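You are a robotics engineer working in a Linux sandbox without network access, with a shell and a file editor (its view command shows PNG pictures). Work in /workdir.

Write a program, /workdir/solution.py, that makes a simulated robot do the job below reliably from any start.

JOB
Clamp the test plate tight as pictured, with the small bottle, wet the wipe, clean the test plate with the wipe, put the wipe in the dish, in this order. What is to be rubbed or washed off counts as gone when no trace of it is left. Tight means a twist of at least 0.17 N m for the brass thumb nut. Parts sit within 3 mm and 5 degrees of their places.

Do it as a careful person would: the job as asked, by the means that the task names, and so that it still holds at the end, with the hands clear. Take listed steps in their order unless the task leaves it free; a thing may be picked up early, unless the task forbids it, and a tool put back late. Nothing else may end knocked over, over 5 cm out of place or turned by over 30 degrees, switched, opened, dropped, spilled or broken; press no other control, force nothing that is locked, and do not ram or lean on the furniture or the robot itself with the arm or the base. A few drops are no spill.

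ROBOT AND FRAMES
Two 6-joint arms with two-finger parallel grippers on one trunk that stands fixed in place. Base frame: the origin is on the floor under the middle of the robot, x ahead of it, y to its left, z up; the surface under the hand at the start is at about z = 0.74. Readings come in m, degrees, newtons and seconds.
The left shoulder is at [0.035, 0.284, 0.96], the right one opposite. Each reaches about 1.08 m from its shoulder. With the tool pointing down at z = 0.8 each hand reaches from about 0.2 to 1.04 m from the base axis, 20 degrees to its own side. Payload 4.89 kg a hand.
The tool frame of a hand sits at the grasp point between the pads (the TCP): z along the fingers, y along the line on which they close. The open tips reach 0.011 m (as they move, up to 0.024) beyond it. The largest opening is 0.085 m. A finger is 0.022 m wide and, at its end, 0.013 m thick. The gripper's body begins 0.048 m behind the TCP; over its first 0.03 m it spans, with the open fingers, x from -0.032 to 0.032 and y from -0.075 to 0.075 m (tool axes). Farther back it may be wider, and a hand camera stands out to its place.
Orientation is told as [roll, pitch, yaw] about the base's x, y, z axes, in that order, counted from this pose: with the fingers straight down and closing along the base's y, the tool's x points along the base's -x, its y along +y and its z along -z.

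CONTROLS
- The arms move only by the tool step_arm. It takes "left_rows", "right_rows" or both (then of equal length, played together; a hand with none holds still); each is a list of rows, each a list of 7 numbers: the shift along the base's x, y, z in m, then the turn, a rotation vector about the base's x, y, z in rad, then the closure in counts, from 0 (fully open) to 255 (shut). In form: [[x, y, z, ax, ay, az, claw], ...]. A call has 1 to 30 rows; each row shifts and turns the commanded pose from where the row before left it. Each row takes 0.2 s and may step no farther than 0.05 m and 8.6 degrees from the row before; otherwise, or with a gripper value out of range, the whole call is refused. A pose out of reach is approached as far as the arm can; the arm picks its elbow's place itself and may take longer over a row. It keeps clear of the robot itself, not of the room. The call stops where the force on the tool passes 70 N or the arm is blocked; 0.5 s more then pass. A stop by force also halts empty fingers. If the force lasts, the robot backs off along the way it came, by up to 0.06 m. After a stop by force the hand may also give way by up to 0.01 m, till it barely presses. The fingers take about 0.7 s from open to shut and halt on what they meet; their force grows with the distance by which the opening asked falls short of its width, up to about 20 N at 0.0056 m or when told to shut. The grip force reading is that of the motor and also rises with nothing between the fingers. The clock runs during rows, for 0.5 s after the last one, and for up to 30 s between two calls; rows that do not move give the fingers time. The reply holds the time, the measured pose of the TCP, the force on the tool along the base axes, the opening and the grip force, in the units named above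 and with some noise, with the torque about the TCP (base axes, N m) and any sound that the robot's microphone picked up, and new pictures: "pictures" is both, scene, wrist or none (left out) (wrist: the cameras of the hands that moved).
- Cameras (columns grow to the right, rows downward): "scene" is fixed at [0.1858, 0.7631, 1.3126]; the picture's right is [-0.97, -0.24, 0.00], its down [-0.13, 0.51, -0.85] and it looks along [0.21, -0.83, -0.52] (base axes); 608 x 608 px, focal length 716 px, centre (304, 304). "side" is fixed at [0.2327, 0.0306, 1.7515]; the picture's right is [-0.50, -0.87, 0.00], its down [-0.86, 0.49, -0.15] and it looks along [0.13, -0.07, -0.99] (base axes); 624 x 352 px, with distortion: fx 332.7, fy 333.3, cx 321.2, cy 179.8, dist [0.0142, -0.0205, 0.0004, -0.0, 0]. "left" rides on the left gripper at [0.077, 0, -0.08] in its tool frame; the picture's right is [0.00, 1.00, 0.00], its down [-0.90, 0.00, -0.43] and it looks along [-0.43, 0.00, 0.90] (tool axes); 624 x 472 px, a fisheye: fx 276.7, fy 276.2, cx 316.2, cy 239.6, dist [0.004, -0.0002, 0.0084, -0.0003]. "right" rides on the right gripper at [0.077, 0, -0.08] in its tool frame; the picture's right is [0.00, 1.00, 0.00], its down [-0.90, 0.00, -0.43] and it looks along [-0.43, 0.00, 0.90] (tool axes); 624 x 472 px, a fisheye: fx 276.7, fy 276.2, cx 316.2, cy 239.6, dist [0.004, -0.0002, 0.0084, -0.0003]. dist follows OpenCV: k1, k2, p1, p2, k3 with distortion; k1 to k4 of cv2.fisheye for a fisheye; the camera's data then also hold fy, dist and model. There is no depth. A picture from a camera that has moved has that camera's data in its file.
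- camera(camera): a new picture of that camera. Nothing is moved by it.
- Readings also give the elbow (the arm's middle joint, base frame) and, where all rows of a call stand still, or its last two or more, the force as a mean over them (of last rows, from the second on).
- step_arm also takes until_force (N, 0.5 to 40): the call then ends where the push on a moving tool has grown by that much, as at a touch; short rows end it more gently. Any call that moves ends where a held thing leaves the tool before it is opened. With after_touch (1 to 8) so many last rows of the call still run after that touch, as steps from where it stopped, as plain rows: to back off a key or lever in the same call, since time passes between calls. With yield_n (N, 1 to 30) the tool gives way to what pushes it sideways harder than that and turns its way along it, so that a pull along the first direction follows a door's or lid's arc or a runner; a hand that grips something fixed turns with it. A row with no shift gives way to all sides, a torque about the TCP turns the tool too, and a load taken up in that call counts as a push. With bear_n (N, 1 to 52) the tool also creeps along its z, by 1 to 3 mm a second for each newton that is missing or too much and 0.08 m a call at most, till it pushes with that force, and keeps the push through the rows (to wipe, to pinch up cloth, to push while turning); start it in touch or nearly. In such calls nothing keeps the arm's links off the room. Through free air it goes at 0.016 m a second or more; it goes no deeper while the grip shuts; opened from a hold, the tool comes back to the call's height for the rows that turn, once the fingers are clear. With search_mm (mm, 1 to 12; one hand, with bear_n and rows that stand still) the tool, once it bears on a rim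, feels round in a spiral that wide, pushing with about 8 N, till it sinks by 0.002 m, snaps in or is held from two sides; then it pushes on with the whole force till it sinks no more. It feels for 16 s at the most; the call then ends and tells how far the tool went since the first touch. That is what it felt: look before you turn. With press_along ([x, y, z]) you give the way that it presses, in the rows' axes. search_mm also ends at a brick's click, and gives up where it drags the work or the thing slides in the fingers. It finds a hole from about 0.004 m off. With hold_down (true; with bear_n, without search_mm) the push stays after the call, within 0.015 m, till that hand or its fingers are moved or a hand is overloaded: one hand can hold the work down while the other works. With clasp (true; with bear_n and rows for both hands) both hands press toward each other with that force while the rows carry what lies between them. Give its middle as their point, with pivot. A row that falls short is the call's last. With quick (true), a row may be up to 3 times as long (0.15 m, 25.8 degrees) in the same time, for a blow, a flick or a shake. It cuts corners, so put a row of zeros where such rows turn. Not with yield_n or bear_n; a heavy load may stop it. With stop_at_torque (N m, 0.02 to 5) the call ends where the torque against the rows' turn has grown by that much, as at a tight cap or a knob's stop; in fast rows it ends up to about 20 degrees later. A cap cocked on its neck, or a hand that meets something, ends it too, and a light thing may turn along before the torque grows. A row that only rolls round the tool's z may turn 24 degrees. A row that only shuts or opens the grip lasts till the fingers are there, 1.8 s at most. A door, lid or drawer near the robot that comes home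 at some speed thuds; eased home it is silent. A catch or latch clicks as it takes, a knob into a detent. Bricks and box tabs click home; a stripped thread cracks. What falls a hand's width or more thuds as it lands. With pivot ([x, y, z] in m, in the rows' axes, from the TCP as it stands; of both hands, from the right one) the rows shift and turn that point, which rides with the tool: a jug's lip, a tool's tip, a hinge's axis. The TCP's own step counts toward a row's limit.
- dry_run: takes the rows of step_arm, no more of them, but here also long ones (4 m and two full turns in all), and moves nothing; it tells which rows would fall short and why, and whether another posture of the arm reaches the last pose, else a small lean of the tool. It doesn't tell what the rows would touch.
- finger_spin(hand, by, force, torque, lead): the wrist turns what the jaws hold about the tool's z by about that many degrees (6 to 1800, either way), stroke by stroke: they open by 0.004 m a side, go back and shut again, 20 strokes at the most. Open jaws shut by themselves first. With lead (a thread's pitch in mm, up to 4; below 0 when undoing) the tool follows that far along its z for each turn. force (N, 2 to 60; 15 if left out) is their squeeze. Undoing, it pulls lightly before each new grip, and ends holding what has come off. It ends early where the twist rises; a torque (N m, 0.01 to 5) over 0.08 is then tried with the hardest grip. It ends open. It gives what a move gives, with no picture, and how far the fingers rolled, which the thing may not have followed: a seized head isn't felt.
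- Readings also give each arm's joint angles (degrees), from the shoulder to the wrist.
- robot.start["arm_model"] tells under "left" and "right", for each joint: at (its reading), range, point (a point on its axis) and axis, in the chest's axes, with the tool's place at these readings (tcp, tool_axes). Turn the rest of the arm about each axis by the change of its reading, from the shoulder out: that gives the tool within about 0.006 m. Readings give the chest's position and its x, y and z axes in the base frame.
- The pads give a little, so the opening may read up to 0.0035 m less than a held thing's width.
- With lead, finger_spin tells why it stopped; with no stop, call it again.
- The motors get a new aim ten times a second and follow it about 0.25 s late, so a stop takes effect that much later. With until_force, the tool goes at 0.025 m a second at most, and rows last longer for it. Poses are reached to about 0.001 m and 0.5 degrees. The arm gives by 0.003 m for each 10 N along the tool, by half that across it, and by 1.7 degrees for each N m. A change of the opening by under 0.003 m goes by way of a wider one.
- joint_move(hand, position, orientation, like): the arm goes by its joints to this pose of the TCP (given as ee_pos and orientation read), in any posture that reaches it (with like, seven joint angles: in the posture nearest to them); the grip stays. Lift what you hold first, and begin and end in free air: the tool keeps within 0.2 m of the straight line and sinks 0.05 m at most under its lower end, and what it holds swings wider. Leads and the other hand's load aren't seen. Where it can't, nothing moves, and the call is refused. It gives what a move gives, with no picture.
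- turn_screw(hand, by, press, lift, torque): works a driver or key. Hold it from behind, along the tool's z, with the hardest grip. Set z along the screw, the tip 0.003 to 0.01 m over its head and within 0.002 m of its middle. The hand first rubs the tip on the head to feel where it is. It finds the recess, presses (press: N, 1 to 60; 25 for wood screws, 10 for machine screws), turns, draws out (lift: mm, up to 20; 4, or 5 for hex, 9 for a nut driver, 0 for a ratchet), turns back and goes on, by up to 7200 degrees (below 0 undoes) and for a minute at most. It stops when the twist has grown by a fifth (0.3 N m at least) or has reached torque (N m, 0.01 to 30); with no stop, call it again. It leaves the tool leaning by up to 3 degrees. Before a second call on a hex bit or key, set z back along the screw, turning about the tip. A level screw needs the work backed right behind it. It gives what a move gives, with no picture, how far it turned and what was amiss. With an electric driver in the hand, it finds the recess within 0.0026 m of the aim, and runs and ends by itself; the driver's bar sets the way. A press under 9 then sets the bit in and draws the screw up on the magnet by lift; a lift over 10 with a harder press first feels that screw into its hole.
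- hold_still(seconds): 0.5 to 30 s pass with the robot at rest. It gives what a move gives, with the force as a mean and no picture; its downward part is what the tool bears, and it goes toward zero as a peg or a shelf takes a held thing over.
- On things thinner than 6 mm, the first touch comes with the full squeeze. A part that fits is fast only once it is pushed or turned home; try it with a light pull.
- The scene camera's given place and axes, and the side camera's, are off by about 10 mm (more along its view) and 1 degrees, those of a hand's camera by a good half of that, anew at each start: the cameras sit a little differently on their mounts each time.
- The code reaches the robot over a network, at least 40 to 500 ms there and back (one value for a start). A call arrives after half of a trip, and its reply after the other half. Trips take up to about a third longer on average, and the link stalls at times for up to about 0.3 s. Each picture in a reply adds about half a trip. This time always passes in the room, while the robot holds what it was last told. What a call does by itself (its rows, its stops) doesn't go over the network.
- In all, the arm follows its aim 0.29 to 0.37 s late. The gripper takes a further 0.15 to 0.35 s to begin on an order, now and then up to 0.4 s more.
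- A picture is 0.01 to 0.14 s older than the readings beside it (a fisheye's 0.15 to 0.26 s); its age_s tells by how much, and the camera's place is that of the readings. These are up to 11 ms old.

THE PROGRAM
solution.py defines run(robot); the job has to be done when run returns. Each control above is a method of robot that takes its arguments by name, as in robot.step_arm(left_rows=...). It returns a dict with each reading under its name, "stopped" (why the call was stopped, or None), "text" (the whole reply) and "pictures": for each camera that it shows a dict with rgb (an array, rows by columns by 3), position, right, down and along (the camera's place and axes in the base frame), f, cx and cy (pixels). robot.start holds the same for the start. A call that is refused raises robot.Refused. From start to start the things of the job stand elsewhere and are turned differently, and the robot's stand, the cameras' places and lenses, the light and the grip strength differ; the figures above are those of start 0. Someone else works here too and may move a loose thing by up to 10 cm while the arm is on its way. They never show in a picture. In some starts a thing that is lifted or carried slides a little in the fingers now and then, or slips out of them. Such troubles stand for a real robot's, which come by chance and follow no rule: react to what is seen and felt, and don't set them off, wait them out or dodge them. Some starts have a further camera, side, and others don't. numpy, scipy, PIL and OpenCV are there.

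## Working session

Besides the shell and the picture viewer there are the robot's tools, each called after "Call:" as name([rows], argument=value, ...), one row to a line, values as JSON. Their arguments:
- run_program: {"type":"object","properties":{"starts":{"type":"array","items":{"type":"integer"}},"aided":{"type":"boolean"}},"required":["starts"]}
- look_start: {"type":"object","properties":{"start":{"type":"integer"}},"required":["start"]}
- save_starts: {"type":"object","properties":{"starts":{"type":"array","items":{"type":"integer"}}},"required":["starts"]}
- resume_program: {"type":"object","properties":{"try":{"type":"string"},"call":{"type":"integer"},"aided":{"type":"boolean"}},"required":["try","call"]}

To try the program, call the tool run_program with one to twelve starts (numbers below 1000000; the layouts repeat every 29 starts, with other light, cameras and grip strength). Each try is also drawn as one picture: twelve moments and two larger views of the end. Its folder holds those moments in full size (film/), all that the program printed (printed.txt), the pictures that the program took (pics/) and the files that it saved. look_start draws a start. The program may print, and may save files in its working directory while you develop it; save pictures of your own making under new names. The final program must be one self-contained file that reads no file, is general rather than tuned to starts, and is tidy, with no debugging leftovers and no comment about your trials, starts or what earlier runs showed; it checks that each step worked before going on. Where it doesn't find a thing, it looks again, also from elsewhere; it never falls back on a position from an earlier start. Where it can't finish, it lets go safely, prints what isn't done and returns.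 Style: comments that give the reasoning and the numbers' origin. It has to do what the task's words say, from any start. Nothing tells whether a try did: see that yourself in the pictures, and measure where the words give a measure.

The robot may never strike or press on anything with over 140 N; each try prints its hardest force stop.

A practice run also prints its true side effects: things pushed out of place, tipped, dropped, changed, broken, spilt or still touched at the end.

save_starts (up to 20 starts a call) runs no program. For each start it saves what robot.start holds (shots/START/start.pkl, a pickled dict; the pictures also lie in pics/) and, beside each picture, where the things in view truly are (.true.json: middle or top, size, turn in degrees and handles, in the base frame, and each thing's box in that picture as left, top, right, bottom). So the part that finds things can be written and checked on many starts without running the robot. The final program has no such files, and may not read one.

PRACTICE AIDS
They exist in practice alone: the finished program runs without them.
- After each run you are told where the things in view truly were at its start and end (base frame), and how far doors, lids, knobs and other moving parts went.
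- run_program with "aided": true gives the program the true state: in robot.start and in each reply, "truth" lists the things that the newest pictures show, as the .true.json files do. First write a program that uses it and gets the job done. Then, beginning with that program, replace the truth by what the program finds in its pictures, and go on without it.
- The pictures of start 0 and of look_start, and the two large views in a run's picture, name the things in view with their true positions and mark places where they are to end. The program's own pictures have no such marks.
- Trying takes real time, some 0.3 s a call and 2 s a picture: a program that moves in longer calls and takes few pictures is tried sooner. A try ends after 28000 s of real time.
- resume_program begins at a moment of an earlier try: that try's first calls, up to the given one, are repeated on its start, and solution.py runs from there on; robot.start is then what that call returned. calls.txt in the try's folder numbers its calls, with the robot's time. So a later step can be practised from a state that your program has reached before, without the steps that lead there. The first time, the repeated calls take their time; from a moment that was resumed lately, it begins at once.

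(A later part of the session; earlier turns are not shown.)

```bash
cd /workdir; cat src/h.py; cat dev/wrap.py; cat dev/build.sh
```

```text
# ---------------------------------------------------------------- the job

NUT_SEAT = PLATE_TOP + 0.013
# Where the wipe is laid on the plate: midway between the bars, at the end that has no smear.
WIPE_REST = (-0.005, 0.098)


class Job(Pouring):

    def __init__(self, robot):
        super().__init__(robot)
        self.lookouts, self.spots, self.patch, self.rubs = [], None, None, 0

    # ----- the plate and the bars

    def wedge(self):
        """How far the plate reaches under the base, and a frame on that part whose x points the way out."""
        u, v = np.mgrid[-0.1:0.101:0.002, -0.075:0.076:0.002]
        sheet, ways = place(self.plate.frame, np.stack([u, v, 0 * u], -1).reshape(-1, 3)), []
        for yaw, length, width in ((0, 0.1, 0.135), (90, 0.135, 0.1), (180, 0.1, 0.135), (270, 0.135, 0.1)):
            x, y, z = local(self.on_base(0, 0, 0, yaw), sheet).T
            under = (abs(y) < width + 0.001) & (x < length + 0.001) & (z < BASE_TOP / 2)
            if not under.any():
                return 0, None
            ways.append((length + 0.001 - x[under].min(), self.on_base(0, 0, 0, yaw) @ frame(length, y[under].mean())))
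        return min(ways, key=lambda way: way[0])

    def free_plate(self):
        """A plate that is wedged under the base can't be lifted, and its lip slips out of a pull.

        Under fingertips that press on it and draw outward it creeps, about 1 mm in each call.
        """
        plate, deepest = self.plate, np.inf
        while True:
            depth, out = self.wedge()
            print(f"DBG wedge {depth:.4f}")
            if depth <= 0:
                return
            if depth > deepest:
                raise Trouble("the plate doesn't come out from under the base")
            deepest, options = depth - 0.001, []
            around = self.blocks(plate) + plate.blocks()[1:]
            for x, y, yaw in itertools.product(np.arange(0.025, 0.16, 0.01), np.arange(-0.08, 0.09, 0.01), (0, 180)):
                leg = [pose_of(out @ frame(x + more, y, tip_depth(0), yaw)) for more in (0, 0.04)]
                if np.all(abs(local(plate.frame, [pose[:3] for pose in leg])[:, :2]) < (0.087, 0.062)):
                    if self.room_at(leg, gripper_balls(0), around) > 0.004:
                        # In line with the wedged part, lest the plate turn, and far out, where it lies highest.
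                        options += [(20 * abs(y) - 3 * x + hand.arm.strain(leg[0]), hand, [leg], None)
                                    for hand in self.hands]
            legs, _ = self.choose(options)
            if legs is None:
                raise Trouble("no place to draw the plate out by")
            hand, way = self.hand, [*out[:3, 0], 0, 0, 0]
            self.travel(raised(legs[0][0], 0.012), claw=255)
            hand.lower(0.02, force=4, pace=0.002)
            # The first 9 mm take up the arm's give; the rest keeps the fingertips just sliding.
            for pace in [0.0003] + [0.0001] * min(10, int(depth / 0.001) + 2):
                hand.play([np.multiply(way, pace)] * 30, bear_n=50, hold_down=True)
            print("DBG drag", hand.reply[hand.side + "_ft_force"], hand.pose.round(4))
            hand.lift(0.04, pace=0.01)
            # Partly out of sight, the plate matches poorly.
            self.check(plate, self.look_down(plate.frame, 0.17, [hand]), 0.05, least=0)

    def mount(self, thing, grips, seats, anchor, entry, depth, enough, opening=None):
        """Put a part on one of its seats (poses on the base), unless it is there; gives that seat's frame."""
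        def endings(grip):
            return [(0, [pose_of(self.on_base(*seat) @ grip)], seat) for seat in seats]

        self.locate(thing)
        seat = self.on_base(*seats[0])
        if apart(thing.frame, seat) > 0.002 or abs(wrap(yaw_of(thing.frame) - yaw_of(seat), thing.period)) > 2:
            # Close to a shoulder, only a hand that leans keeps its arm off the robot; that is the last resort.
            leaners = [(3 + abs(pitch) / 30, leaning(grip, pitch), width)
                       for cost, grip, width in grips if cost == 0 for pitch in (-35, -25, -15, 15, 25, 35)]
            grip, release, _, chosen = self.plan(thing, grips + leaners, endings)
            self.pick(thing, grip, release)
            seat = self.on_base(*chosen)
            self.thread(seat, anchor, entry - chosen[2], depth, enough)
            self.let_go(seat, opening)
        return seat

    def confirm(self, thing, seat):
        """See from above that a part lies on its seat."""
        self.check(thing, self.look_down(seat, 0.13), 0.002)
        if abs(wrap(yaw_of(thing.frame) - yaw_of(seat), thing.period)) > 2:
            raise Trouble(f"the {thing.name} lies askew")

    def mount_plate(self):
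        """The plate goes on first, holes over the studs and lip to the back; it is carried by the lip."""
        self.locate(self.plate)
        self.free_plate()
        grips = [(15 * abs(x), frame(x, 0.075, 0.0275, yaw), SHEET) for x in (0, -0.02, 0.02) for yaw in (0, 180)]
        seat = self.mount(self.plate, grips, [(0, 0, BASE_TOP, -90)], (0, STUD_X, 0), STUD_TOP, 0.023, 0.012)
        self.confirm(self.plate, seat)

    def press_home(self, bar, seat, force):
        """Press on a bar's middle, feel that it lies on the plate, and see that it is in its place."""
        if self.press(seat @ frame(z=bar.size[2]), force) > 0.0025:
            bar.lose(seat)
            raise Trouble(f"the {bar.name} doesn't go down")
        self.confirm(bar, seat)

    def mount_head_bar(self):
        """A finger lands on the plate's lip when the bar is 9 mm down the studs; it is pushed the rest."""
        grips = [(15 * abs(x), frame(x, 0, 0.0295, yaw), 0.022) for x in (0, -0.015, 0.015) for yaw in (0, 180)]
        seats = [(STUD_X, 0, PLATE_TOP, yaw) for yaw in (90, -90)]
        seat = self.mount(self.head_bar, grips, seats, (0, 0, 0), STUD_TOP, 0.012, 0.005, 0.029)
        self.press_home(self.head_bar, seat, 8)

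    def mount_tail_bar(self):
        """Held 20 mm off its middle, so that the camera sees the near end; then pressed till it clicks."""
        grips = [(0, frame(-0.02 * np.cos(np.radians(yaw)), 0, 0.028, yaw), 0.018) for yaw in (0, 180)]
        seats = [(PIN_X, 0, PLATE_TOP, yaw) for yaw in (90, -90)]
        seat = self.mount(self.tail_bar, grips, seats, (0, 0, 0), PIN_TOP, 0.013, 0.006, 0.028)
        # The catches take at about 6 N.
        for force in (20, 35):
            self.press_home(self.tail_bar, seat, force)
            if any("snap" in hand.sounds for hand in self.hands):
                break
        else:
            print("Not sure: the red bar is down, but no click was heard.")
        for hand in self.hands:
            hand.sounds = ""

    def keep_tail_bar(self):
        """The red bar pops when it comes off its catches; then it is put on anew."""
        if any("pop" in hand.sounds for hand in self.hands):
            self.look_at(self.tail_bar, 0.2)
            self.mount_tail_bar()

    # ----- the nuts

    def spins(self, stud, height):
        """The ways to stand over a stud, each with the half turn that finger_spin sweeps."""
        poses = [pose_of(stud @ frame(z=height, yaw=yaw)) for yaw in range(-180, 180, 15)]
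        return [(0, [pose, pose + [0, 0, 0, 8, 0], pose - [0, 0, 0, 190, 0]], None) for pose in poses]

    def start_nut(self, nut, y):
        """Set a nut on a stud's tip and keep hold of it; gives the yaw at which spinning begins."""
        # Held by its upper 9 mm, so that the fingertips later pass over the plate's lip.
        grips = [(0, frame(z=0.03, yaw=yaw), 0.025) for yaw in range(-180, 180, 15)]
        spins = self.spins(self.on_base(STUD_X, y, NUT_SEAT), 0.036)
        grip, opening, leg, _ = self.plan(nut, grips, lambda grip: spins)
        self.pick(nut, grip, opening)
        seat = frame(*self.on_base(STUD_X, y, NUT_SEAT)[:3, 3], leg[0][3] + yaw_of(self.hand.hold))
        # The thread may catch at the first touch, so a nut that rests on the tip is not lifted again.
        self.thread(seat, (0, 0, 0), STUD_TOP - NUT_SEAT, 0.003, -0.002)
        nut.frame, self.hand.load = seat @ frame(z=STUD_TOP - NUT_SEAT - 0.001), None
        return leg[0][3]

    def see_nut(self, nut, stud, view):
        """Measure how high a nut stands on this stud; its frame becomes None if it isn't there."""
        F, quality = fit(nut.edges, stud @ frame(z=0.0035), [view], [0.0003, 0.0003, 0.005], 0.006)
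        print(f"DBG nut q={quality:.2f} {(local(stud, F[:3, 3]) * 1e3).round(2)}")
        nut.frame = F if quality > 0.6 else None

    def over_nut(self, nut, stud, yaw):
        """Come over a nut on its stud, measure how high it stands, and go down round it."""
        hand = self.hand
        self.travel(np.r_[stud[:2, 3], stud[2, 3] + 0.055, yaw, 0], claw=claw_for(0.037), look=True)
        self.see_nut(nut, stud, self.last_view())
        if nut.frame is None:
            nut.lose(stud)
            raise Trouble("the nut is not on its stud")
        height = nut.frame[2, 3] - stud[2, 3]
        hand.move(at_height(hand.pose, stud[2, 3] + max(height + 0.028, 0.033)), pace=0.008)
        return height

    def fasten(self, y):
        """Set a nut on a stud and turn it till it is tight."""
        stud = self.on_base(STUD_X, y, NUT_SEAT)
        # One that has slipped out of the fingers may have stayed on the stud.
        for nut in self.nuts:
            if nut.hint is not None and apart(nut.hint, stud) < 0.02:
                self.see_nut(nut, stud, self.look_down(stud, 0.08))
        self.locate(*self.nuts)
        nut = min((nut for nut in self.nuts if apart(nut.frame, self.on_base(STUD_X, -y)) > 0.003),
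                  key=lambda nut: apart(nut.frame, stud) * (1 + 4 * self.whim * self.dice.random()))
        if apart(nut.frame, self.on_base(STUD_X, y)) > 0.003:
            yaw = self.start_nut(nut, y)
        else:
            legs, _ = self.choose([(0, hand, [leg], None) for hand in self.hands
                                   for _, leg, _ in self.spins(self.on_base(STUD_X, y, NUT_SEAT), 0.036)
                                   if self.room_at(leg, gripper_balls(0.037), self.tall_blocks()[1:]) > 0.003])
            if legs is None:
                raise Trouble("no way to turn the nut")
            yaw = legs[0][0][3]
            self.over_nut(nut, self.on_base(STUD_X, y, NUT_SEAT), yaw)
        hand, stud = self.hand, self.on_base(STUD_X, y, NUT_SEAT)
        for turn in (720, 1080, 1080, 720, 720):
            # An M6 thread has a pitch of 1 mm; 0.25 N m leaves a margin over the 0.17 asked for.
            before = nut.frame[2, 3] - stud[2, 3]
            hand.note(self.robot.finger_spin(hand=hand.side, by=turn, lead=1.0, torque=0.25))
            hand.forget_aim()
            hand.claw, hand.release, tight = claw_for(0.037), None, "torque asked" in (hand.reply["stopped"] or "")
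            print("DBG spin", hand.reply["stopped"], hand.reply.get("fingers rolled"), hand.reply.get("strokes"), hand.pose.round(4), hand.grip)
            height = self.over_nut(nut, stud, yaw)
            if tight and height < 0.002:
                hand.lift(0.04)
                return
            if height > 0.002 and height > before - 0.0005:
                break
        raise Trouble("the nut doesn't run down")

    # ----- the wipe

    def post_lookouts(self):
        """Keep top views of the work place from two poses, with bare table where the flat wipe lies."""
        x, y = np.mgrid[-0.11:0.32:0.002, -0.29:0.25:0.002]
        self.spots, self.lookouts = place(self.base.frame, np.stack([x, y, 0 * x + 0.018], -1)), []
        places = [self.wipe.frame[:2, 3], self.on_base(*WIPE_REST)[:2, 3], self.dish.frame[:2, 3]]
        for middle, height in ((np.mean(places, 0), 0.33), (np.mean(places[1:], 0), 0.27)):
            ground, _ = self.look_down(frame(*middle, TABLE), height, [self.hand]).colours(self.spots)
            ground[np.all(abs(local(self.wipe.frame, self.spots)[..., :2]) < 0.052, -1)] = 1
            self.lookouts.append((self.hand, self.hand.pose, ground))

    def see_wipe(self):
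        """Once pinched, the wipe has no edges to fit; it is then found as a change in a lookout's view."""
        wipe = self.wipe
        if wipe in self.things:
            return self.locate(wipe)
        near = (wipe.hint if wipe.frame is None else wipe.frame)[:3, 3]
        for hand, pose, ground in self.lookouts:
            self.use(hand)
            self.travel(pose, claw=0, look=True)
            view = self.last_view()
            rgb, seen = view.colours(self.spots)
            patches = cloth_patches(rgb, ground, seen)
            DBG_save(rgb, ground, seen, patches)
            if patches:
                patch = min(patches, key=lambda p: np.linalg.norm(self.spots[p].mean(0) - near) - 1e-4 * p.sum())
                elsewhere = ~ndimage.binary_dilation(patch, iterations=12)
                ground[elsewhere], self.patch = rgb[elsewhere], self.spots[patch]
                if np.any(abs(local(self.base.frame, self.patch.mean(0))[:2]) > self.base.size[:2] / 2):
                    # Off the base it lies 14 mm under the spots, farther along the camera's rays.
                    rays = self.patch - view.camera[:3, 3]
                    self.patch = self.patch - 0.014 * rays / rays[:, 2:]
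                wipe.frame = frame(*self.patch.mean(0)[:2], TABLE, yaw_of(self.base.frame))
                print("DBG wipe", local(self.base.frame, wipe.frame[:3, 3]).round(4), [int(p.sum() * 0.04) for p in patches])
                return
        raise Trouble("the wipe is not to be seen")

    def wipe_grips(self):
        """Grips on the pinched wipe: across its waist, and as low as what lies under it allows."""
        grips, (slab, *upright) = [], self.blocks(self.plate) + self.plate.blocks()[1:]
        for yaw, x, spare in itertools.product(range(10, 360, 20), (0, -0.018, 0.018), (0.008, 0)):
            u, v, _ = local(self.wipe.frame @ frame(yaw=yaw), self.patch).T
            if (abs(u - x) < 0.014).sum() > 50:
                low, high = np.percentile(v[abs(u - x) < 0.014], (1, 99))
                width, grip = np.clip(high - low + spare, 0.03, 0.073), frame(yaw=yaw) @ frame(x, (low + high) / 2)
                closing = np.concatenate([carried(self.wipe.frame @ grip @ frame(z=tip_depth(o)), gripper_balls(o))
                                          for o in np.linspace(0, width + 0.012, 5)])
                levels = (z for z in (0, PLATE_TOP) if gap(closing + [0, 0, z, 0], [slab]) > -0.002
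                          and gap(closing + [0, 0, z, 0], upright) > 0.003)
                # A fingertip that lands on the cloth slides over it, so the wipe has to fit in.
                cost = 20 * (high - low + abs(x)) + 3 * (high - low > 0.072) - 50 * spare
                grips += [(cost + 100 * z, grip @ frame(z=z + tip_depth(width + 0.012)), width)
                          for z in itertools.islice(levels, 1)]
        return grips

    def take_wipe(self, goal, aligned=False):
        """Gather the wipe from its edges and lift it, with a grip that also fits at the goal frame.

        It doesn't fold up, so only the last 4 mm of the pads hold it.  That bears a straight
        move, but it works loose as the hand turns; so the hand keeps its yaw all the way.  If
        aligned, that had best be the goal's.
        """
        wipe, flat, blocks = self.wipe, self.wipe in self.things, self.blocks(self.wipe, self.bottle)

        def endings(grip):
            pick = pose_of(wipe.frame @ grip)
            put = np.r_[goal[:3, 3] + [0, 0, 0.024], pick[3:]]
            cost = 2 * cramped(self.room_at([raised(put, 0.012)], gripper_balls(0.045), blocks))
            cost += aligned * abs(wrap(pick[3] - yaw_of(goal), 180)) / 45
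            return [(cost, [at_height(pick, HIGH), at_height(put, HIGH), put], None)]

        grips = [(0, frame(z=tip_depth(0.085) + 0.001, yaw=yaw), 0.079) for yaw in range(0, 360, 90)]
        grip, opening, _, _ = self.plan(wipe, grips if flat else self.wipe_grips(), endings)
        hand = self.hand
        if flat:
            self.post_lookouts()
            self.approach(wipe, grip, opening)
            self.things.remove(wipe)
        self.travel(raised(pose_of(wipe.frame @ grip), 0.016), claw=claw_for(opening))
        hand.lower(0.025, force=2)
        print("DBG tips", round((hand.frame[2, 3] - tip_depth(hand.opening) - TABLE) * 1e3, 1), round((hand.frame[2, 3] - (wipe.frame @ grip)[2, 3]) * 1e3, 1))
        if hand.frame[2, 3] > (wipe.frame @ grip)[2, 3] + 0.007:
            raise Trouble("the fingers met something beside the wipe")
        hand.gather(0.022 if flat else 0.019)
        print("DBG gathered", hand.opening, hand.grip)
        wipe.frame = frame(*place(hand.frame, [0, 0, -tip_depth(0)]), yaw_of(hand.frame))
        hand.take(wipe)
        hand.lift(0.02, pace=0.008)
        print("DBG pinch", hand.opening, hand.grip)
        # The gathered cloth pushes back with 2 to 6 N; empty fingers read under 0.6.
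        if hand.grip < 0.8:
            hand.open()
            raise Trouble("the fingers have missed the wipe")

    def drop_wipe(self, goal, onto=None):
        """Lower the fingertips to the ground at the goal frame and let the wipe go; onto is checked first."""
        hand = self.hand
        self.travel(np.r_[goal[:3, 3] + [0, 0, 0.055], hand.pose[3:]], pace=0.02, look=bool(onto))
        if onto:
            self.check(onto, self.last_view())
        hand.lower(0.04, force=2)
        hand.lift(0.0015)
        self.wipe.frame = goal
        hand.open(0.05)
        # An arched wipe stays sprung between the fingers till they are wider than it is, and
        # for that there is room only above the bars and the dish's rim.
        hand.lift(0.017, pace=0.008)
        hand.open(0.085)
        hand.lift(0.03, pace=0.01)

    def between_bars(self):
        x, y, _ = local(self.base.frame, self.wipe.frame[:3, 3])
        return self.wipe not in self.things and abs(x - WIPE_REST[0]) < 0.024 and abs(y) < 0.12

    def smear(self):
        """How much darker than the plate round it the darkest part of the smear is, as a logarithm.

        In the blue channel the print all but vanishes.  The light is fitted to a rim round the smear.
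        """
        view = self.look_down(self.on_base(0, -0.01, PLATE_TOP), 0.14)
        u, v = np.mgrid[-0.038:0.066:0.001, -0.034:0.035:0.001]
        spots = place(self.on_base(0, 0, PLATE_TOP, -90), np.stack([u, v, 0 * u], -1))
        rgb, seen = view.colours(spots)
        # The wipe and its shadow are left out.
        seen &= spatial.KDTree(self.patch[:, :2]).query(spots[..., :2])[0] > 0.015
        shade = np.log(ndimage.gaussian_filter(rgb[..., 2], 2) + 0.01)
        terms, rim = np.stack([u ** 0, u, v, u * u, u * v, v * v], -1), (abs(u - 0.01) > 0.043) | (abs(v) > 0.029)
        if seen[~rim].mean() < 0.8:
            return np.inf
        dark = np.zeros_like(shade)
        for _ in range(3):
            plain = rim & seen & (dark < 0.08)
            dark = terms @ np.linalg.lstsq(terms[plain], shade[plain], rcond=None)[0] - shade
        print("DBG smear", np.percentile(dark[seen & ~rim], [50, 90, 99]).round(3), seen.mean())
        return np.percentile(dark[seen & ~rim], 99)

    def slide_wipe(self, ground, start, strokes, force):
        """Press the shut fingertips on the wipe and take it along.

        The start and the strokes, each a list of spots, are given as x and y in the ground frame.
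        """
        spots = [start, *itertools.chain(*strokes)]
        ways = [[pose_of(ground @ frame(*spot, tip_depth(0), yaw)) for spot in spots] for yaw in (90, -90)]
        legs, _ = self.choose([(hand.arm.strain(leg[0]), hand, [leg], None) for leg in ways for hand in self.hands
                               if self.room_at(leg, gripper_balls(0), self.tall_blocks()[1:]) > 0.003])
        if legs is None:
            raise Trouble("no way to slide the wipe")
        hand = self.hand
        self.travel(raised(legs[0][0], 0.03), claw=255)
        hand.lower(0.035, force=2, pace=0.002)
        for stroke in strokes:
            way = [np.r_[place(ground, [*spot, 0])[:2], hand.pose[2:]] for spot in stroke]
            hand.play([np.zeros(6)] * 2 + hand.steps(way, 0.014, 5), bear_n=force)
        hand.lift(0.04, pace=0.01)
        self.wipe.frame = ground @ frame(*spots[-1])

    def nudge_wipe(self, hollow):
        """Slide a wipe that leans on a bar or a wall to the middle of the hollow, if enough of it lies there."""
        offset, room = local(hollow, self.wipe.frame[:3, 3])[:2], np.array([0.028, 0.024])
        start = np.clip(offset, -room, room)
        if self.wipe in self.things or np.hypot(*(offset - start)) > 0.025:
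            return False
        self.slide_wipe(hollow, start, [[np.clip(start - offset, -room, room)]], 3)
        return True

    def rub(self):
        """Push the wipe to and fro over the plate; held between the fingers, it wouldn't touch it."""
        # The smear is 0.045 m wide and the fingertips cover 0.026 m, hence three lanes.
        lanes = [[(x, 0.06), (x, -0.066), (x, 0.06)] for x in (0.011, -0.002, -0.015)]
        start = local(self.base.frame, self.wipe.frame[:3, 3])[:2]
        self.slide_wipe(self.on_base(0, 0, PLATE_TOP), start, [*lanes[:2], lanes[2] + [WIPE_REST]], 8)

    def lay_wipe(self):
        """Lay the wipe on the plate with its waist along the bars, which leaves room to take it again."""
        goal = self.on_base(*WIPE_REST, PLATE_TOP)
        y = np.clip(local(self.base.frame, self.wipe.frame[:3, 3])[1], -0.09, WIPE_REST[1])
        if not self.nudge_wipe(self.on_base(WIPE_REST[0], y, PLATE_TOP)):
            self.take_wipe(goal, aligned=True)
            self.drop_wipe(goal)
        self.see_wipe()
        if not self.between_bars():
            raise Trouble("the wipe is not on the plate")

    def clean_plate(self):
        """Rub till no smear is seen, and once more for what is too faint to see."""
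        self.see_wipe()
        clean = 0
        while clean < 2:
            if self.rubs == 6:
                print("Not sure: a trace of the smear may be left.")
                return
            if not self.between_bars():
                self.lay_wipe()
            self.rub()
            self.rubs += 1
            self.see_wipe()
            # The smear reads about 0.35, the clean plate 0.03 to 0.07.
            clean = clean + 1 if self.smear() < 0.1 else 0

    def in_dish(self):
        self.look_at(self.dish, 0.2)
        self.see_wipe()
        return np.all(abs(local(self.dish.frame, self.wipe.frame[:3, 3])[:2]) < (0.022, 0.018))

    def stow_wipe(self):
        """Lay the wipe in the middle of the dish."""
        if not self.in_dish():
            if not self.nudge_wipe(self.dish.frame):
                self.take_wipe(self.dish.frame)
                self.drop_wipe(self.dish.frame, onto=self.dish)
            if not self.in_dish():
                raise Trouble("the wipe is not in the dish")

    # ----- seeing it through

    def persist(self, step, attempts=10):
        """Do a step; after a trouble clear up, look anew and try another way.  Tells whether it got done."""
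        for attempt in range(attempts):
            self.whim = min(0.25 * attempt, 1.25)
            try:
                if attempt:
                    self.recover()
                step()
                return True
            except (Trouble, self.robot.Refused) as trouble:
                print("Trouble:", trouble)
        return False


def run(robot):
    job = Job(robot)
    steps = {"find the things": job.get_acquainted,
             "put the plate on the studs": job.mount_plate,
             "put the silver bar on": job.mount_head_bar,
             "tighten the left nut": lambda: job.fasten(STUD_Y),
             "tighten the right nut": lambda: job.fasten(-STUD_Y),
             "click the red bar on": job.mount_tail_bar,
             "wet the wipe": job.wet_wipe,
             "clean the plate": job.clean_plate,
             "put the wipe in the dish": job.stow_wipe,
             "see that the red bar still holds": job.keep_tail_bar}
    left = list(itertools.dropwhile(lambda name: job.persist(steps[name]), steps))
    job.persist(job.recover)
    if not job.persist(job.return_bottle):
        left.append("put the bottle back")
    job.persist(job.park)
    print("Not done: " + "; ".join(left) if left else "Done.")


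# ======== practice wrapper (not part of the final program)
_run = run
def run(robot):
    import pickle, builtins, time, traceback, sys
    np.set_printoptions(suppress=True)
    class Spy:
        Refused = robot.Refused
        def __init__(s): s.start = robot.start; s.n = 0; s.t = 0; s.pics = 0; s.truth = []
        def __getattr__(s, name):
            def call(**k):
                s.n += 1; o = getattr(robot, name)(**k); s.t = o.get('time', s.t)
                if o.get('pictures'): s.pics += len(o['pictures']); s.truth = o.get('truth', [])
                if o.get('heard'): print('DBG heard', o['heard'])
                if o.get('stopped') and 'as much as' not in o['stopped'] and name == 'step_arm': print('DBG stopped', o['stopped'])
                return o
            return call
    spy = Spy(); globals()['SPY'] = spy; out = builtins.print; log = open('dbg.txt', 'w')
    def show(*a):
        out(f'[{spy.n} p{spy.pics} {spy.t:.0f}s]', *a, file=log, flush=True)
        if not str(a[0]).startswith('DBG'): out(f'[{spy.n} {spy.t:.0f}s]', *a)
    globals()['print'] = show
    fits = []; real_fit = fit
    def spy_fit(edges, F, views, spread, reach=0.006, blockers=()):
        r = real_fit(edges, F, views, spread, reach, blockers)
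        if len(views) == 1:
            v = views[0]; d = {k: x for k, x in v.__dict__.items() if k not in ('hand', 'rgb')}
            fits.append(dict(by=sys._getframe(1).f_code.co_name, call=spy.n, pic=spy.pics, edges=edges, F=F, view=d, mount=v.hand.mount, bias=v.hand.bias, side=v.hand.side,
                             spread=spread, reach=reach, blockers=blockers, out=r, truth=spy.truth))
        return r
    globals()['fit'] = spy_fit
    def DBG_save(rgb, ground, seen, patches):
        m = np.zeros(rgb.shape[:2], np.uint8)
        for p in patches: m[p] = 1
        im = np.clip(rgb * 150, 0, 255).astype(np.uint8); im[(m - cv2.erode(m, np.ones((3, 3), np.uint8))) > 0] = (255, 0, 255)
        cv2.imwrite(f'patch_{spy.n}.png', np.hstack([im, np.clip(abs(rgb - ground) * 1000, 0, 255).astype(np.uint8) * seen[..., None]])[..., ::-1])
    globals()['DBG_save'] = DBG_save
    def DBG_views(thing, near, views, job):
        V = [({k: (x.astype(np.uint8) if k == 'rgb' else x) for k, x in v.__dict__.items() if k != 'hand'}, v.hand.mount, v.hand.bias) for v in views]
        pickle.dump(dict(name=thing.name, near=near, views=V, frames=[t.frame for t in job.things], base=job.base.frame, truth=spy.truth), open(f'views_{spy.n}.pkl', 'wb'))
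    globals()['DBG_views'] = DBG_views
    t0 = time.process_time()
    try: _run(spy)
    except Exception: out(traceback.format_exc())
    pickle.dump(fits, open('fits.pkl', 'wb'))
    print('DBG cpu', round(time.process_time() - t0))
#!/bin/bash
# build.sh [plain | extra-file]
cd /workdir
cat src/[a-h].py > solution.py
if [ "$1" != plain ]; then [ -n "$1" ] && cat "$1" >> solution.py; cat dev/wrap.py >> solution.py; fi
python3 -m py_compile solution.py && python3 -m pyflakes solution.py 2>/dev/null | head
```

```bash
cd /workdir; cat dev/slips.py; python3 dev/slips.py 2>&1 | tail -60; grep -l "left the tool" runs/*/dbg.txt | wc -l; grep -H "left the tool" runs/*/dbg.txt | grep "DBG stopped" | cut -c1-170 | tail -70
```

```text
import glob,re,os
tot=0
for d in sorted(glob.glob('runs/*_start*')):
    n=int(os.path.basename(d)[:3])
    if n in (58,59) or not os.path.exists(d+'/dbg.txt'): continue
    L=open(d+'/dbg.txt').read().splitlines()
    last=None; picks=0; ev=[]
    for i,l in enumerate(L):
        m=re.search(r'DBG plan (\w+ ?\w*?) (left|right)',l)
        if m: last=m.group(1); picks+=1
        if 'Trouble' in l and ('left the tool' in l or 'held fast' in l or 'not in the fingers' in l):
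            ev.append((l.split()[0][1:],last,l.split('Trouble:')[1][:28]))
    tot+=1
    if ev: print(os.path.basename(d),picks,ev)
print(tot)
033_start14 5 [('125', 'nut', ' stopped in row 2 (left hand')]
033_start3 9 [('420', 'wipe', ' stopped in row 6 (left hand')]
040_start3 5 [('146', 'wipe', ' stopped in row 16 (left han')]
041_start0 15 [('311', 'wipe', ' stopped in row 8 (left hand'), ('321', 'wipe', ' stopped in row 10 (left han'), ('353', 'wipe', ' stopped in row 20 (left han')]
041_start1 13 [('235', 'wipe', ' stopped in row 5 (left hand'), ('244', 'wipe', ' stopped in row 4 (left hand'), ('254', 'wipe', ' stopped in row 10 (left han'), ('264', 'wipe', ' stopped in row 8 (left hand'), ('275', 'wipe', ' stopped in row 7 (right han')]
041_start13 14 [('231', 'wipe', ' stopped in row 11 (left han')]
041_start14 10 [('216', 'wipe', ' stopped in row 19 (left han'), ('230', 'wipe', ' stopped in row 7 (left hand')]
050_start4 10 [('100', 'nut', ' the nut is held fast')]
050_start7 7 [('133', 'nut', ' stopped in row 8 (right han')]
057_start66 9 [('45', 'plate', ' stopped in row 8 (left hand')]
057_start83 11 [('78', 'silver bar', ' stopped in row 5 (left hand')]
060_start102 10 [('157', 'nut', ' stopped in row 5 (left hand')]
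060_start104 14 [('153', 'red bar', ' stopped in row 1 (right han')]
060_start88 18 [('74', 'silver bar', ' stopped in row 5 (left hand')]
060_start98 11 [('338', 'nut', ' the nut is held fast'), ('339', 'nut', ' stopped in row 1 (left hand'), ('352', 'nut', ' the nut is not in the finge'), ('353', 'nut', ' stopped in row 3 (left hand'), ('366', 'nut', ' the nut is held fast')]
Traceback (most recent call last):
  File "/workdir/dev/slips.py", line 12, in <module>
    ev.append((l.split()[0][1:],last,l.split('Trouble:')[1][:28]))
                                     ~~~~~~~~~~~~~~~~~~~^^^
IndexError: list index out of range
24
runs/033_start14/dbg.txt:[125 p48 301s] DBG stopped stopped in row 2 (left hand): the held thing left the tool; the commanded pose is now the measured one
runs/033_start3/dbg.txt:[420 p80 949s] DBG stopped stopped in row 6 (left hand): the held thing left the tool; the commanded pose is now the measured one
runs/040_start3/dbg.txt:[146 p28 223s] DBG stopped stopped in row 16 (left hand): the held thing left the tool; the commanded pose is now the measured one
runs/041_start0/dbg.txt:[311 p72 1153s] DBG stopped stopped in row 8 (left hand): the held thing left the tool; the commanded pose is now the measured one
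runs/041_start0/dbg.txt:[321 p73 1182s] DBG stopped stopped in row 10 (left hand): the held thing left the tool; the commanded pose is now the measured one
runs/041_start0/dbg.txt:[353 p77 1285s] DBG stopped stopped in row 20 (left hand): the held thing left the tool; the commanded pose is now the measured one
runs/041_start1/dbg.txt:[235 p69 796s] DBG stopped stopped in row 5 (left hand): the held thing left the tool; the commanded pose is now the measured one
runs/041_start1/dbg.txt:[244 p70 824s] DBG stopped stopped in row 4 (left hand): the held thing left the tool; the commanded pose is now the measured one
runs/041_start1/dbg.txt:[254 p71 854s] DBG stopped stopped in row 10 (left hand): the held thing left the tool; the commanded pose is now the measured one
runs/041_start1/dbg.txt:[264 p72 888s] DBG stopped stopped in row 8 (left hand): the held thing left the tool; the commanded pose is now the measured one
runs/041_start1/dbg.txt:[275 p73 921s] DBG stopped stopped in row 7 (right hand): the held thing left the tool; the commanded pose is now the measured one
runs/041_start13/dbg.txt:[231 p66 971s] DBG stopped stopped in row 11 (left hand): the held thing left the tool; the commanded pose is now the measured one
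runs/041_start14/dbg.txt:[216 p64 889s] DBG stopped stopped in row 19 (left hand): the held thing left the tool; the commanded pose is now the measured one
runs/041_start14/dbg.txt:[230 p67 942s] DBG stopped stopped in row 7 (left hand): the held thing left the tool; the commanded pose is now the measured one
runs/047_start5/dbg.txt:[287 p74 1062s] DBG stopped stopped in row 2 (left hand): the held thing left the tool; the commanded pose is now the measured one
runs/050_start7/dbg.txt:[133 p45 449s] DBG stopped stopped in row 8 (right hand): the held thing left the tool; the commanded pose is now the measured one
runs/051_start13/dbg.txt:[83 p29 226s] DBG stopped stopped in row 3 (left hand): the held thing left the tool; the commanded pose is now the measured one
runs/051_start13/dbg.txt:[103 p35 273s] DBG stopped stopped in row 3 (left hand): the held thing left the tool; the commanded pose is now the measured one
runs/051_start13/dbg.txt:[141 p47 364s] DBG stopped stopped in row 3 (left hand): the held thing left the tool; the commanded pose is now the measured one
runs/051_start13/dbg.txt:[179 p59 456s] DBG stopped stopped in row 3 (left hand): the held thing left the tool; the commanded pose is now the measured one
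runs/051_start13/dbg.txt:[181 p59 460s] DBG stopped stopped in row 3 (left hand): the held thing left the tool; the commanded pose is now the measured one
runs/053_start40/dbg.txt:[381 p74 1716s] DBG stopped stopped in row 3 (left hand): the held thing left the tool; the commanded pose is now the measured one
runs/053_start53/dbg.txt:[271 p81 895s] DBG stopped stopped in row 3 (left hand): the held thing left the tool; the commanded pose is now the measured one
runs/053_start57/dbg.txt:[210 p64 804s] DBG stopped stopped in row 3 (right hand): the held thing left the tool; the commanded pose is now the measured one
runs/057_start66/dbg.txt:[45 p22 117s] DBG stopped stopped in row 8 (left hand): the held thing left the tool; the commanded pose is now the measured one
runs/057_start77/dbg.txt:[205 p61 865s] DBG stopped stopped in row 3 (left hand): the held thing left the tool; the commanded pose is now the measured one
runs/057_start83/dbg.txt:[78 p26 172s] DBG stopped stopped in row 5 (left hand): the held thing left the tool; the commanded pose is now the measured one
runs/059_start13/dbg.txt:[99 p37 274s] DBG stopped stopped in row 3 (left hand): the held thing left the tool; the commanded pose is now the measured one
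runs/060_start102/dbg.txt:[157 p43 620s] DBG stopped stopped in row 5 (left hand): the held thing left the tool; the commanded pose is now the measured one
runs/060_start104/dbg.txt:[153 p46 737s] DBG stopped stopped in row 1 (right hand): the held thing left the tool; the commanded pose is now the measured one
runs/060_start112/dbg.txt:[274 p69 912s] DBG stopped stopped in row 3 (left hand): the held thing left the tool; the commanded pose is now the measured one
runs/060_start115/dbg.txt:[212 p62 780s] DBG stopped stopped in row 3 (right hand): the held thing left the tool; the commanded pose is now the measured one
runs/060_start88/dbg.txt:[74 p27 171s] DBG stopped stopped in row 5 (left hand): the held thing left the tool; the commanded pose is now the measured one
runs/060_start98/dbg.txt:[339 p43 1119s] DBG stopped stopped in row 1 (left hand): the held thing left the tool; the commanded pose is now the measured one
runs/060_start98/dbg.txt:[353 p48 1153s] DBG stopped stopped in row 3 (left hand): the held thing left the tool; the commanded pose is now the measured one
runs/061_start88/dbg.txt:[45 p22 118s] DBG stopped stopped in row 8 (left hand): the held thing left the tool; the commanded pose is now the measured one
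runs/061_start88/dbg.txt:[150 p53 323s] DBG stopped stopped in row 5 (left hand): the held thing left the tool; the commanded pose is now the measured one
runs/061_start88/dbg.txt:[168 p59 377s] DBG stopped stopped in row 13 (left hand): the held thing left the tool; the commanded pose is now the measured one
```

```bash
cd /workdir; cat dev/x_tip.py; cat dev/x_slip.py; cat dev/vv.py; cat dev/rv.py; cat dev/ed.py; cat dev/pp.py; ls runs | tail -40; nproc
```

```text
def run(robot):
    job = Job(robot)
    NAMES = {'plate': 'test plate', 'silver bar': 'head clamp bar', 'red bar': 'tail clamp bar', 'nut': 'brass thumb nut'}
    def see(thing, near, height):
        views = [job.look_down(near @ frame(yaw=turn) @ frame(0.06), height) for turn in (0, 120, 240)]
        DBG_views(thing, near, views, job)
        t = min((t for t in SPY.truth if t['name'] == NAMES[thing.name]), key=lambda t: np.hypot(*(np.array(t['centre'][:2]) - near[:2, 3])))
        print('SEEN', thing.name, local(job.base.frame, t['centre']).round(4), t['yaw'], t.get('tilt'))
        return t

    def tip(bar, size, over):
        w, h = bar.size[1:]
        grips = [(0, frame(0, 0, 0.029, yaw), w) for yaw in (0, 180)]
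        yaw0 = wrap(yaw_of(bar.frame) - yaw_of(job.base.frame))
        edge = (0, 0.135 + over, BASE_TOP, 0 if abs(yaw0) < 90 else 180)
        grip, opening, _, _ = job.plan(bar, grips, lambda grip: [(0, [pose_of(job.on_base(*edge) @ grip)], None)])
        job.pick(bar, grip, opening)
        F = job.on_base(*edge)
        job.travel(raised(job.pose_for(F), 0.012), pace=0.025)
        job.hand.lower(0.03, force=2)
        job.hand.lift(0.001)
        job.let_go(F, 0.07)
        t = see(bar, frame(*F[:2, 3], TABLE, yaw_of(F)), 0.2)
        side = abs(t.get('tilt', 0) - 90) < 45
        s = (size[0], size[2], size[1]) if side else size
        Thing.__init__(bar, bar.name, s, bar.tone, bar.edges, 180)
        bar.frame = frame(*t['centre'][:2], t['centre'][2] - s[2] / 2, yaw_of(F) + wrap(t['yaw'] - yaw_of(F), 180))
    def nut_turn(nut, F, axis_yaw):
        # F: centre of the nut; the closing line stays the same
        centre = frame(z=0.0075)
        nut.frame = F @ inv(centre)
        grips = [(0, centre @ frame(yaw=axis_yaw + yaw) @ frame(z=0.001, pitch=-45 * s) @ frame(z=0.017), 0.025) for yaw, s in ((0, 1), (180, -1))]
        def endings(grip):
            s = np.sign(pose_of(grip)[4])
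            return [(0, [pose_of(job.on_base(-0.01, 0, PLATE_TOP + 0.014, yaw, -45 * s) @ frame(z=0.017))], None) for yaw in range(0, 360, 90)]
        grip, opening, leg, _ = job.plan(nut, grips, endings)
        job.pick(nut, grip, opening)
        job.travel(raised(leg[0], 0.012), pace=0.025)
        job.hand.lower(0.03, force=2)
        job.let_go(job.on_base(-0.01, 0, PLATE_TOP))
        t = see(nut, job.on_base(-0.01, 0, 0), 0.13)
        return frame(*t['centre']), leg[0][3] + (0 if leg[0][4] > 0 else 180)
    job.persist(job.get_acquainted, 2); job.persist(job.mount_plate, 2)
    Job.check = lambda *a, **k: None
    Job.measure_hold, hold0 = (lambda s: print('DBG opening', s.hand.opening)), Job.measure_hold
    try:
        nut = job.nuts[0]; F, yaw = nut.frame @ frame(z=0.0075), 0
        F[:3, :3] = job.base.frame[:3, :3]
        for k in range(4):
            F, yaw = nut_turn(nut, F, yaw)
    except Trouble as t:
        print('Trouble', t); job.persist(job.recover, 1)
    for bar in (job.tail_bar, job.head_bar):
        size = tuple(bar.size); home = bar.frame
        try:
            for over in (0.003, 0.0015, 0.003, 0.0045, 0.003):
                tip(bar, size, over)
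            if bar is job.tail_bar:
                grip, opening, _, _ = job.plan(bar, [(0, frame(0, 0, 0.029, yaw), 0.018) for yaw in (0, 180)], lambda grip: [(0, [pose_of(home @ grip)], None)])
                job.pick(bar, grip, opening); job.set_down(home)
        except Trouble as t:
            print('Trouble', t); job.persist(job.recover, 1)
    Job.check = Room.check
    if job.wipe.frame is None: job.persist(lambda: job.locate(job.wipe), 3)
    job.persist(job.wet_wipe, 1); job.persist(job.recover, 1)


def run(robot):
    job = Job(robot)
    rng = np.random.default_rng(int(robot.start['left_ee_pos'][0] * 1e4) + int(robot.start['pictures']['left']['rgb'].sum()) % 1000)
    dropped, move0, find0, spin0, over0 = [], Hand.move, Job.find, robot.finger_spin, Job.over_nut
    NAMES = {'plate': 'test plate', 'silver bar': 'head clamp bar', 'red bar': 'tail clamp bar', 'nut': 'brass thumb nut'}
    import sys
    def move(hand, *poses, **k):
        thing = hand.load
        if thing and thing.name in WHICH and thing not in dropped and sys._getframe(2).f_code.co_name == 'thread' and len(poses) > 2:
            dropped.append(thing)
            steps = hand.steps(poses, k.get('pace', 0.045), min(8, 250 * k.get('pace', 0.045))); n = int(rng.integers(1, len(steps) + 1))
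            claw = claw_for(hand.opening + 0.005)
            try: hand.play(steps[:n + 2], ([255] * n + [claw] * 2)[:len(steps[:n + 2])])
            except Trouble: pass
            try: hand.set_claw(claw)
            except Trouble: pass
            if hand.load: thing.lose(hand.frame @ hand.hold); hand.load = None
            raise Trouble(f'LET GO {thing.name} at row {n}/{len(steps)} {local(job.base.frame, (hand.frame @ hand.hold)[:3, 3]).round(3)}')
        return move0(hand, *poses, **k)
    def find(self, thing, *a):
        find0(self, thing, *a)
        if thing in job.nuts and thing in dropped: DBG_views(thing, a[1] if len(a) > 1 else None, a[0], job)
        if thing in dropped:
            print('DBG truth', [(t['centre'], t.get('yaw'), t.get('tilt')) for t in SPY.truth if t['name'] == NAMES[thing.name]])
    def spin(**k):
        o = spin0(**{**k, 'by': 400}); o['stopped'] = o['stopped'] or 'torque asked'; return o
    def over(self, *a): over0(self, *a); return 0
    Hand.move, Job.find, robot.finger_spin, Job.over_nut = move, find, spin, over
    for name, step in {"find": job.get_acquainted, "plate": job.mount_plate, "silver": job.mount_head_bar, "red": job.mount_tail_bar}.items():
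        if not job.persist(step, 3):
            print('FAILED', name)
            job.persist(job.recover, 1)
            if name in ('plate',): break
    job.persist(job.park, 1)
WHICH = ('plate', 'silver bar', 'red bar', 'nut')
import sys,pickle,numpy as np,cv2
exec(open('/workdir/solution.py').read().split('# ======== practice')[0])
class H: pass
def load(p):
    d=pickle.load(open(p,'rb')); V=[]
    for dd,m,b in d['views']:
        v=View.__new__(View); v.__dict__.update(dd); v.rgb=v.rgb.astype(np.float32); v.hand=H(); v.hand.mount,v.hand.bias=m,b; V.append(v)
    d['views']=V; return d
NAMES={'red bar':'tail clamp bar','silver bar':'head clamp bar','plate':'test plate','nut':'brass thumb nut'}
def truth(d):
    t=[t for t in d['truth'] if t.get('name',t.get('thing'))==NAMES[d['name']]]
    return min(t,key=lambda t:np.hypot(*(np.array(t['centre'][:2])-d['near'][:2,3]))) if t else None
if __name__=='__main__':
    rows=[]
    for p in sys.argv[1:]:
        d=load(p); t=truth(d); print(p,d['name'],t)
        c=np.array(t['centre']) if t else d['near'][:3,3]; row=[]
        for v in d['views']:
            u,w=v.project(c); r=130 if d['name']!='nut' else 45
            M=np.array([[210/r,0,210-u*210/r],[0,210/r,210-w*210/r]])
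            row.append(cv2.warpAffine(v.rgb.astype(np.uint8),M,(420,420),flags=cv2.INTER_CUBIC))
        rows.append(np.hstack(row))
    cv2.imwrite('/workdir/pics/m.png',np.vstack(rows)[...,::-1])
import sys,pickle,glob,json,numpy as np,cv2
exec(open('/workdir/solution.py').read().split('# ======== practice')[0])
class H: pass
CAM=np.eye(4); CAM[:3,:3]=np.array([[0,1,0],[0.9,0,0.43],[0.43,0,-0.9]]).T; CAM[:3,3]=[-0.077,0,0.08]
def views_of(run):
    fits=pickle.load(open(f'/workdir/runs/{run}/fits.pkl','rb')); hands={}
    for s in ('left','right'):
        h=hands[s]=H(); h.side=s; h.tint=None; f=[f for f in fits if f['side']==s and f['by']!='<listcomp>']
        h.mount,h.bias=(f[-1]['mount'],f[-1]['bias']) if f else (np.eye(4),np.zeros(2))
    V=[]
    for p in sorted(glob.glob(f'/workdir/runs/{run}/pics/*.png')):
        if '/000_' in p: continue
        d=json.load(open(p[:-3]+'json')); d['rgb']=cv2.imread(p)[...,::-1]; s=p.split('_')[-1][:-4]
        v=View(d,hands[s],None,0.085); v.hand_frame=v.given@inv(CAM); V.append(v)
    return V
def sub(f,a,b):
    f=f'/workdir/src/{f}.py' if len(f)==1 else f
    s=open(f).read(); assert s.count(a)==1,(f,a,s.count(a)); open(f,'w').write(s.replace(a,b))
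def between(f,a,b,new):
    f=f'/workdir/src/{f}.py' if len(f)==1 else f
    s=open(f).read(); assert s.count(a)==1,(f,a,s.count(a)); i=s.index(a); j=s.index(b,i) if b else len(s); open(f,'w').write(s[:i]+new+s[j:])
import glob,sys
from PIL import Image
import numpy as np
# pp.py run n n n ... : montage of the program's pictures by their number
P=[p for p in sorted(glob.glob(f'/workdir/runs/{sys.argv[1]}/pics/*.png')) if '/000_' not in p]
I=[np.array(Image.open(P[int(i)-1]).convert('RGB')) for i in sys.argv[2:]]
n=2 if len(I) in (2,4) else min(3,len(I))
while len(I)%n: I.append(0*I[0])
Image.fromarray(np.vstack([np.hstack(I[i:i+n]) for i in range(0,len(I),n)])).save('/workdir/pics/m.png')
057_start75
057_start76
057_start77
057_start78
057_start81
057_start83
057_start85
057_start86
058_start1
058_start10
058_start13
058_start14
058_start19
058_start2
058_start22
058_start27
058_start6
058_start8
059_start1
059_start13
059_start14
059_start19
059_start2
059_start27
059_start6
059_start8
060_start102
060_start104
060_start112
060_start115
060_start87
060_start88
060_start89
060_start90
060_start91
060_start92
060_start93
060_start98
061_start35
061_start88
2
```

```bash
cd /workdir; for r in 060_start102 060_start98 050_start7 033_start14; do echo == $r; grep -n -m1 "calibrate.*base" runs/$r/dbg.txt | cut -c1-140; grep -B3 -A12 -m1 "left the tool" runs/$r/dbg.txt | cut -c1-175; done; ls runs/061_start35 runs/061_start88; grep -h SEEN runs/061_*/dbg.txt
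```

```text
== 060_start102
1:[13 p7 25s] DBG calibrate right q=0.99 base [ 0.402  -0.0998  0.74   -0.0228 -0.    ] bias [0.1  0.44]
[150 p40 602s] DBG plan nut left pick [   0.553   -0.11     0.77  -120.083   -0.   ] put [  0.456  -0.16    0.806 -15.083  -0.   ] open 0.037
[151 p41 610s] DBG check nut q=0.80 moved [-0.8 -0.2  0. ] 0.00
[152 p42 612s] DBG check nut q=0.97 moved [0.5 0.  0. ] 0.00
[157 p43 620s] DBG stopped stopped in row 5 (left hand): the held thing left the tool; the commanded pose is now the measured one
[157 p43 620s] Trouble: stopped in row 5 (left hand): the held thing left the tool; the commanded pose is now the measured one
[161 p44 626s] DBG find nut merit 0.92 [ 0.5898 -0.1184  0.74   -0.083  -0.    ]
[162 p44 626s] DBG plan nut left pick [  0.59   -0.118   0.77  -90.083  -0.   ] put [ 0.456 -0.16   0.806 -0.083 -0.   ] open 0.037
[163 p45 631s] DBG check nut q=0.67 moved [ 0.4 -0.6  0. ] 0.00
[164 p46 633s] DBG check nut q=0.70 moved [0.1 2.4 0. ] 0.00
[169 p47 641s] DBG hold nut q=0.59 reach 0.003 [ -0.   -0.1 -30.1] [90.02 -0.2 ] roll -0.10 op 0.0246 f 40.9
[170 p48 646s] DBG hold nut q=0.60 reach 0.008 [ -0.6   0.1 -30.1] [90.02 -0.2 ] roll -0.10 op 0.0246 f 40.7
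[171 p48 648s] DBG line up [-0.3  0.5] -0.02
[172 p48 649s] DBG line up [ 0.2 -0.3] -0.12
[173 p48 651s] DBG thread nut try 0 touched True sunk 0.2 at [-0.56  0.4   7.2 ] yaw -0.12 F [-0.6, 0.5, 0.8]
[174 p48 673s] DBG spin the grip shut on nothing 200.0 2 [  0.4558  -0.1604   0.8043 -20.2993   0.2   ] 32.2
[175 p49 675s] DBG nut q=0.00 [0.  0.  3.5]
== 060_start98
1:[13 p7 27s] DBG calibrate right q=1.00 base [ 0.3527 -0.0504  0.74   -0.0127 -0.    ] bias [-0.16 -0.72]
[333 p42 1108s] DBG check nut q=0.67 moved [-0.4 -0.1  0. ] 0.00
[334 p43 1110s] DBG check nut q=0.97 moved [-0.7  0.3  0. ] 0.00
[338 p43 1118s] Trouble: the nut is held fast
[339 p43 1119s] DBG stopped stopped in row 1 (left hand): the held thing left the tool; the commanded pose is now the measured one
[339 p43 1119s] Trouble: stopped in row 1 (left hand): the held thing left the tool; the commanded pose is now the measured one
[343 p44 1126s] DBG find nut merit 0.89 [ 0.4942 -0.0079  0.74   -0.0475 -0.    ]
[344 p44 1126s] DBG plan nut left pick [  0.494  -0.008   0.77  -90.048  -0.   ] put [ 0.406  0.009  0.806 59.952 -0.   ] open 0.037
[345 p45 1133s] DBG check nut q=0.68 moved [0.1 0.  0. ] 0.00
[346 p46 1135s] DBG check nut q=0.88 moved [-0.1 -0.2  0. ] 0.00
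[351 p47 1144s] DBG hold nut q=0.94 reach 0.003 [  0.9   0.1 -30.6] [90.05 -0.1 ] roll -0.10 op 0.0245 f 24.7
[352 p48 1152s] DBG hold nut q=0.00 FAILED
[352 p48 1152s] Trouble: the nut is not in the fingers as it should be
[353 p48 1153s] DBG stopped stopped in row 3 (left hand): the held thing left the tool; the commanded pose is now the measured one
[353 p48 1153s] Trouble: stopped in row 3 (left hand): the held thing left the tool; the commanded pose is now the measured one
[357 p49 1159s] DBG nut q=0.00 [0.  0.  3.5]
[359 p50 1162s] DBG find nut merit 0.39 [ 0.4138  0.0084  0.756  -0.0475 -0.    ]
== 050_start7
1:[13 p7 22s] DBG calibrate right q=0.99 base [ 0.4521 -0.0505  0.74   -0.0423 -0.    ] bias [0.96 0.37]
[126 p42 437s] DBG check nut q=0.87 moved [-0.  -0.3  0. ] 0.00
[127 p43 439s] DBG check nut q=0.97 moved [-0.2  0.4  0. ] 0.00
[132 p44 447s] DBG hold nut q=0.94 reach 0.003 [  0.9  -0.2 -31. ] [90.02 -0.1 ] roll 0.30 op 0.0248 f 25.5
[133 p45 449s] DBG stopped stopped in row 8 (right hand): the held thing left the tool; the commanded pose is now the measured one
[133 p45 449s] Trouble: stopped in row 8 (right hand): the held thing left the tool; the commanded pose is now the measured one
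[137 p46 455s] DBG find nut merit 0.20 [ 0.5319 -0.3035  0.74   -0.0398 -0.    ]
[139 p47 458s] DBG check bottle q=0.93 moved [ 0.3 -0.1  0. ] 0.00
[140 p47 458s] DBG plan bottle right [   0.673   -0.238    0.868 -127.081  -60.   ] [   0.483   -0.229    0.828 -127.081  -60.   ]
[141 p48 464s] DBG cap 0.98 0.00
[144 p48 469s] DBG squeeze 112 0.8 26.1
[145 p48 471s] DBG squeeze 114 7.1 26.1
[146 p48 472s] DBG squeeze 116 6.9 26.1
[147 p48 474s] DBG squeeze 118 10.2 26.1
[148 p48 475s] DBG squeeze 120 12.7 26.1
[148 p48 475s] DBG grasp 120 0.0484 12.7
[156 p49 490s] DBG check bottle q=0.83 moved [-0.3 -0.6  0. ] 0.00
== 033_start14
1:[13 p7 30s] DBG calibrate right q=1.00 base [  0.5662  -0.0016   0.74   -44.9758  -0.    ]
[121 p47 294s] DBG hold nut q=0.57 reach 0.003 [ -5.8   1.  -31.3] [89.8 -0.1] roll 0.10 op 0.0242 f 32.4
[123 p47 298s] DBG thread nut try 11 touched True sunk -3.7 at [ 0.05  1.81 11.11] yaw 0.10 F [0.0, -0.7, 0.7]
[124 p48 299s] DBG hold nut q=0.86 reach 0.003 [ -7.8   0.5 -31.3] [89.8 -0.1] roll 0.10 op 0.0 f 22.7
[125 p48 301s] DBG stopped stopped in row 2 (left hand): the held thing left the tool; the commanded pose is now the measured one
[125 p48 301s] Trouble: stopped in row 2 (left hand): the held thing left the tool; the commanded pose is now the measured one
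[136 p53 324s] DBG find nut merit 0.00 None
[147 p58 350s] DBG find nut merit 0.00 None
[147 p58 350s] Trouble: the nut is not to be seen
[157 p63 372s] DBG find nut merit 0.00 None
[168 p68 399s] DBG find nut merit 0.00 None
[168 p68 399s] Trouble: the nut is not to be seen
[178 p73 420s] DBG find nut merit 0.00 None
[189 p78 446s] DBG find nut merit 0.00 None
[189 p78 446s] Trouble: the nut is not to be seen
[190 p78 452s] Not done: tighten the left nut; tighten the right nut; click the red bar on; wet the wipe; clean the plate; put the wipe in the dish
[190 p78 452s] DBG cpu 36
runs/061_start35:
calls.txt
dbg.txt
film
film.png
fits.pkl
pics
printed.txt
solution.py
views_101.pkl
views_122.pkl
views_142.pkl
views_162.pkl
views_182.pkl
views_202.pkl
views_81.pkl

runs/061_start88:
calls.txt
dbg.txt
film
film.png
fits.pkl
pics
printed.txt
solution.py
views_102.pkl
views_122.pkl
views_142.pkl
views_159.pkl
views_177.pkl
views_54.pkl
[81 p31 208s] SEEN red bar [-0.0003  0.1689  0.007 ] -180.0 180
[101 p37 244s] SEEN red bar [-0.0002  0.1529  0.009 ] -179.0 90
[122 p43 291s] SEEN silver bar [0.0008 0.1369 0.024 ] -1.0 5
[142 p49 327s] SEEN silver bar [0.0008 0.1359 0.024 ] 0.0 5
[162 p55 362s] SEEN silver bar [0.0008 0.1369 0.024 ] -1.0 6
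[182 p61 398s] SEEN silver bar [0.0008 0.1379 0.024 ] -1.0 6
[202 p67 433s] SEEN silver bar [-0.0002  0.1379  0.024 ] -1.0 6
[102 p38 245s] SEEN red bar [-0.0028  0.1677  0.007 ] -179.0 180
[122 p44 278s] SEEN red bar [0.0012 0.1687 0.007 ] -179.0 0
[142 p50 310s] SEEN red bar [0.0012 0.1677 0.007 ] -180.0 180
```

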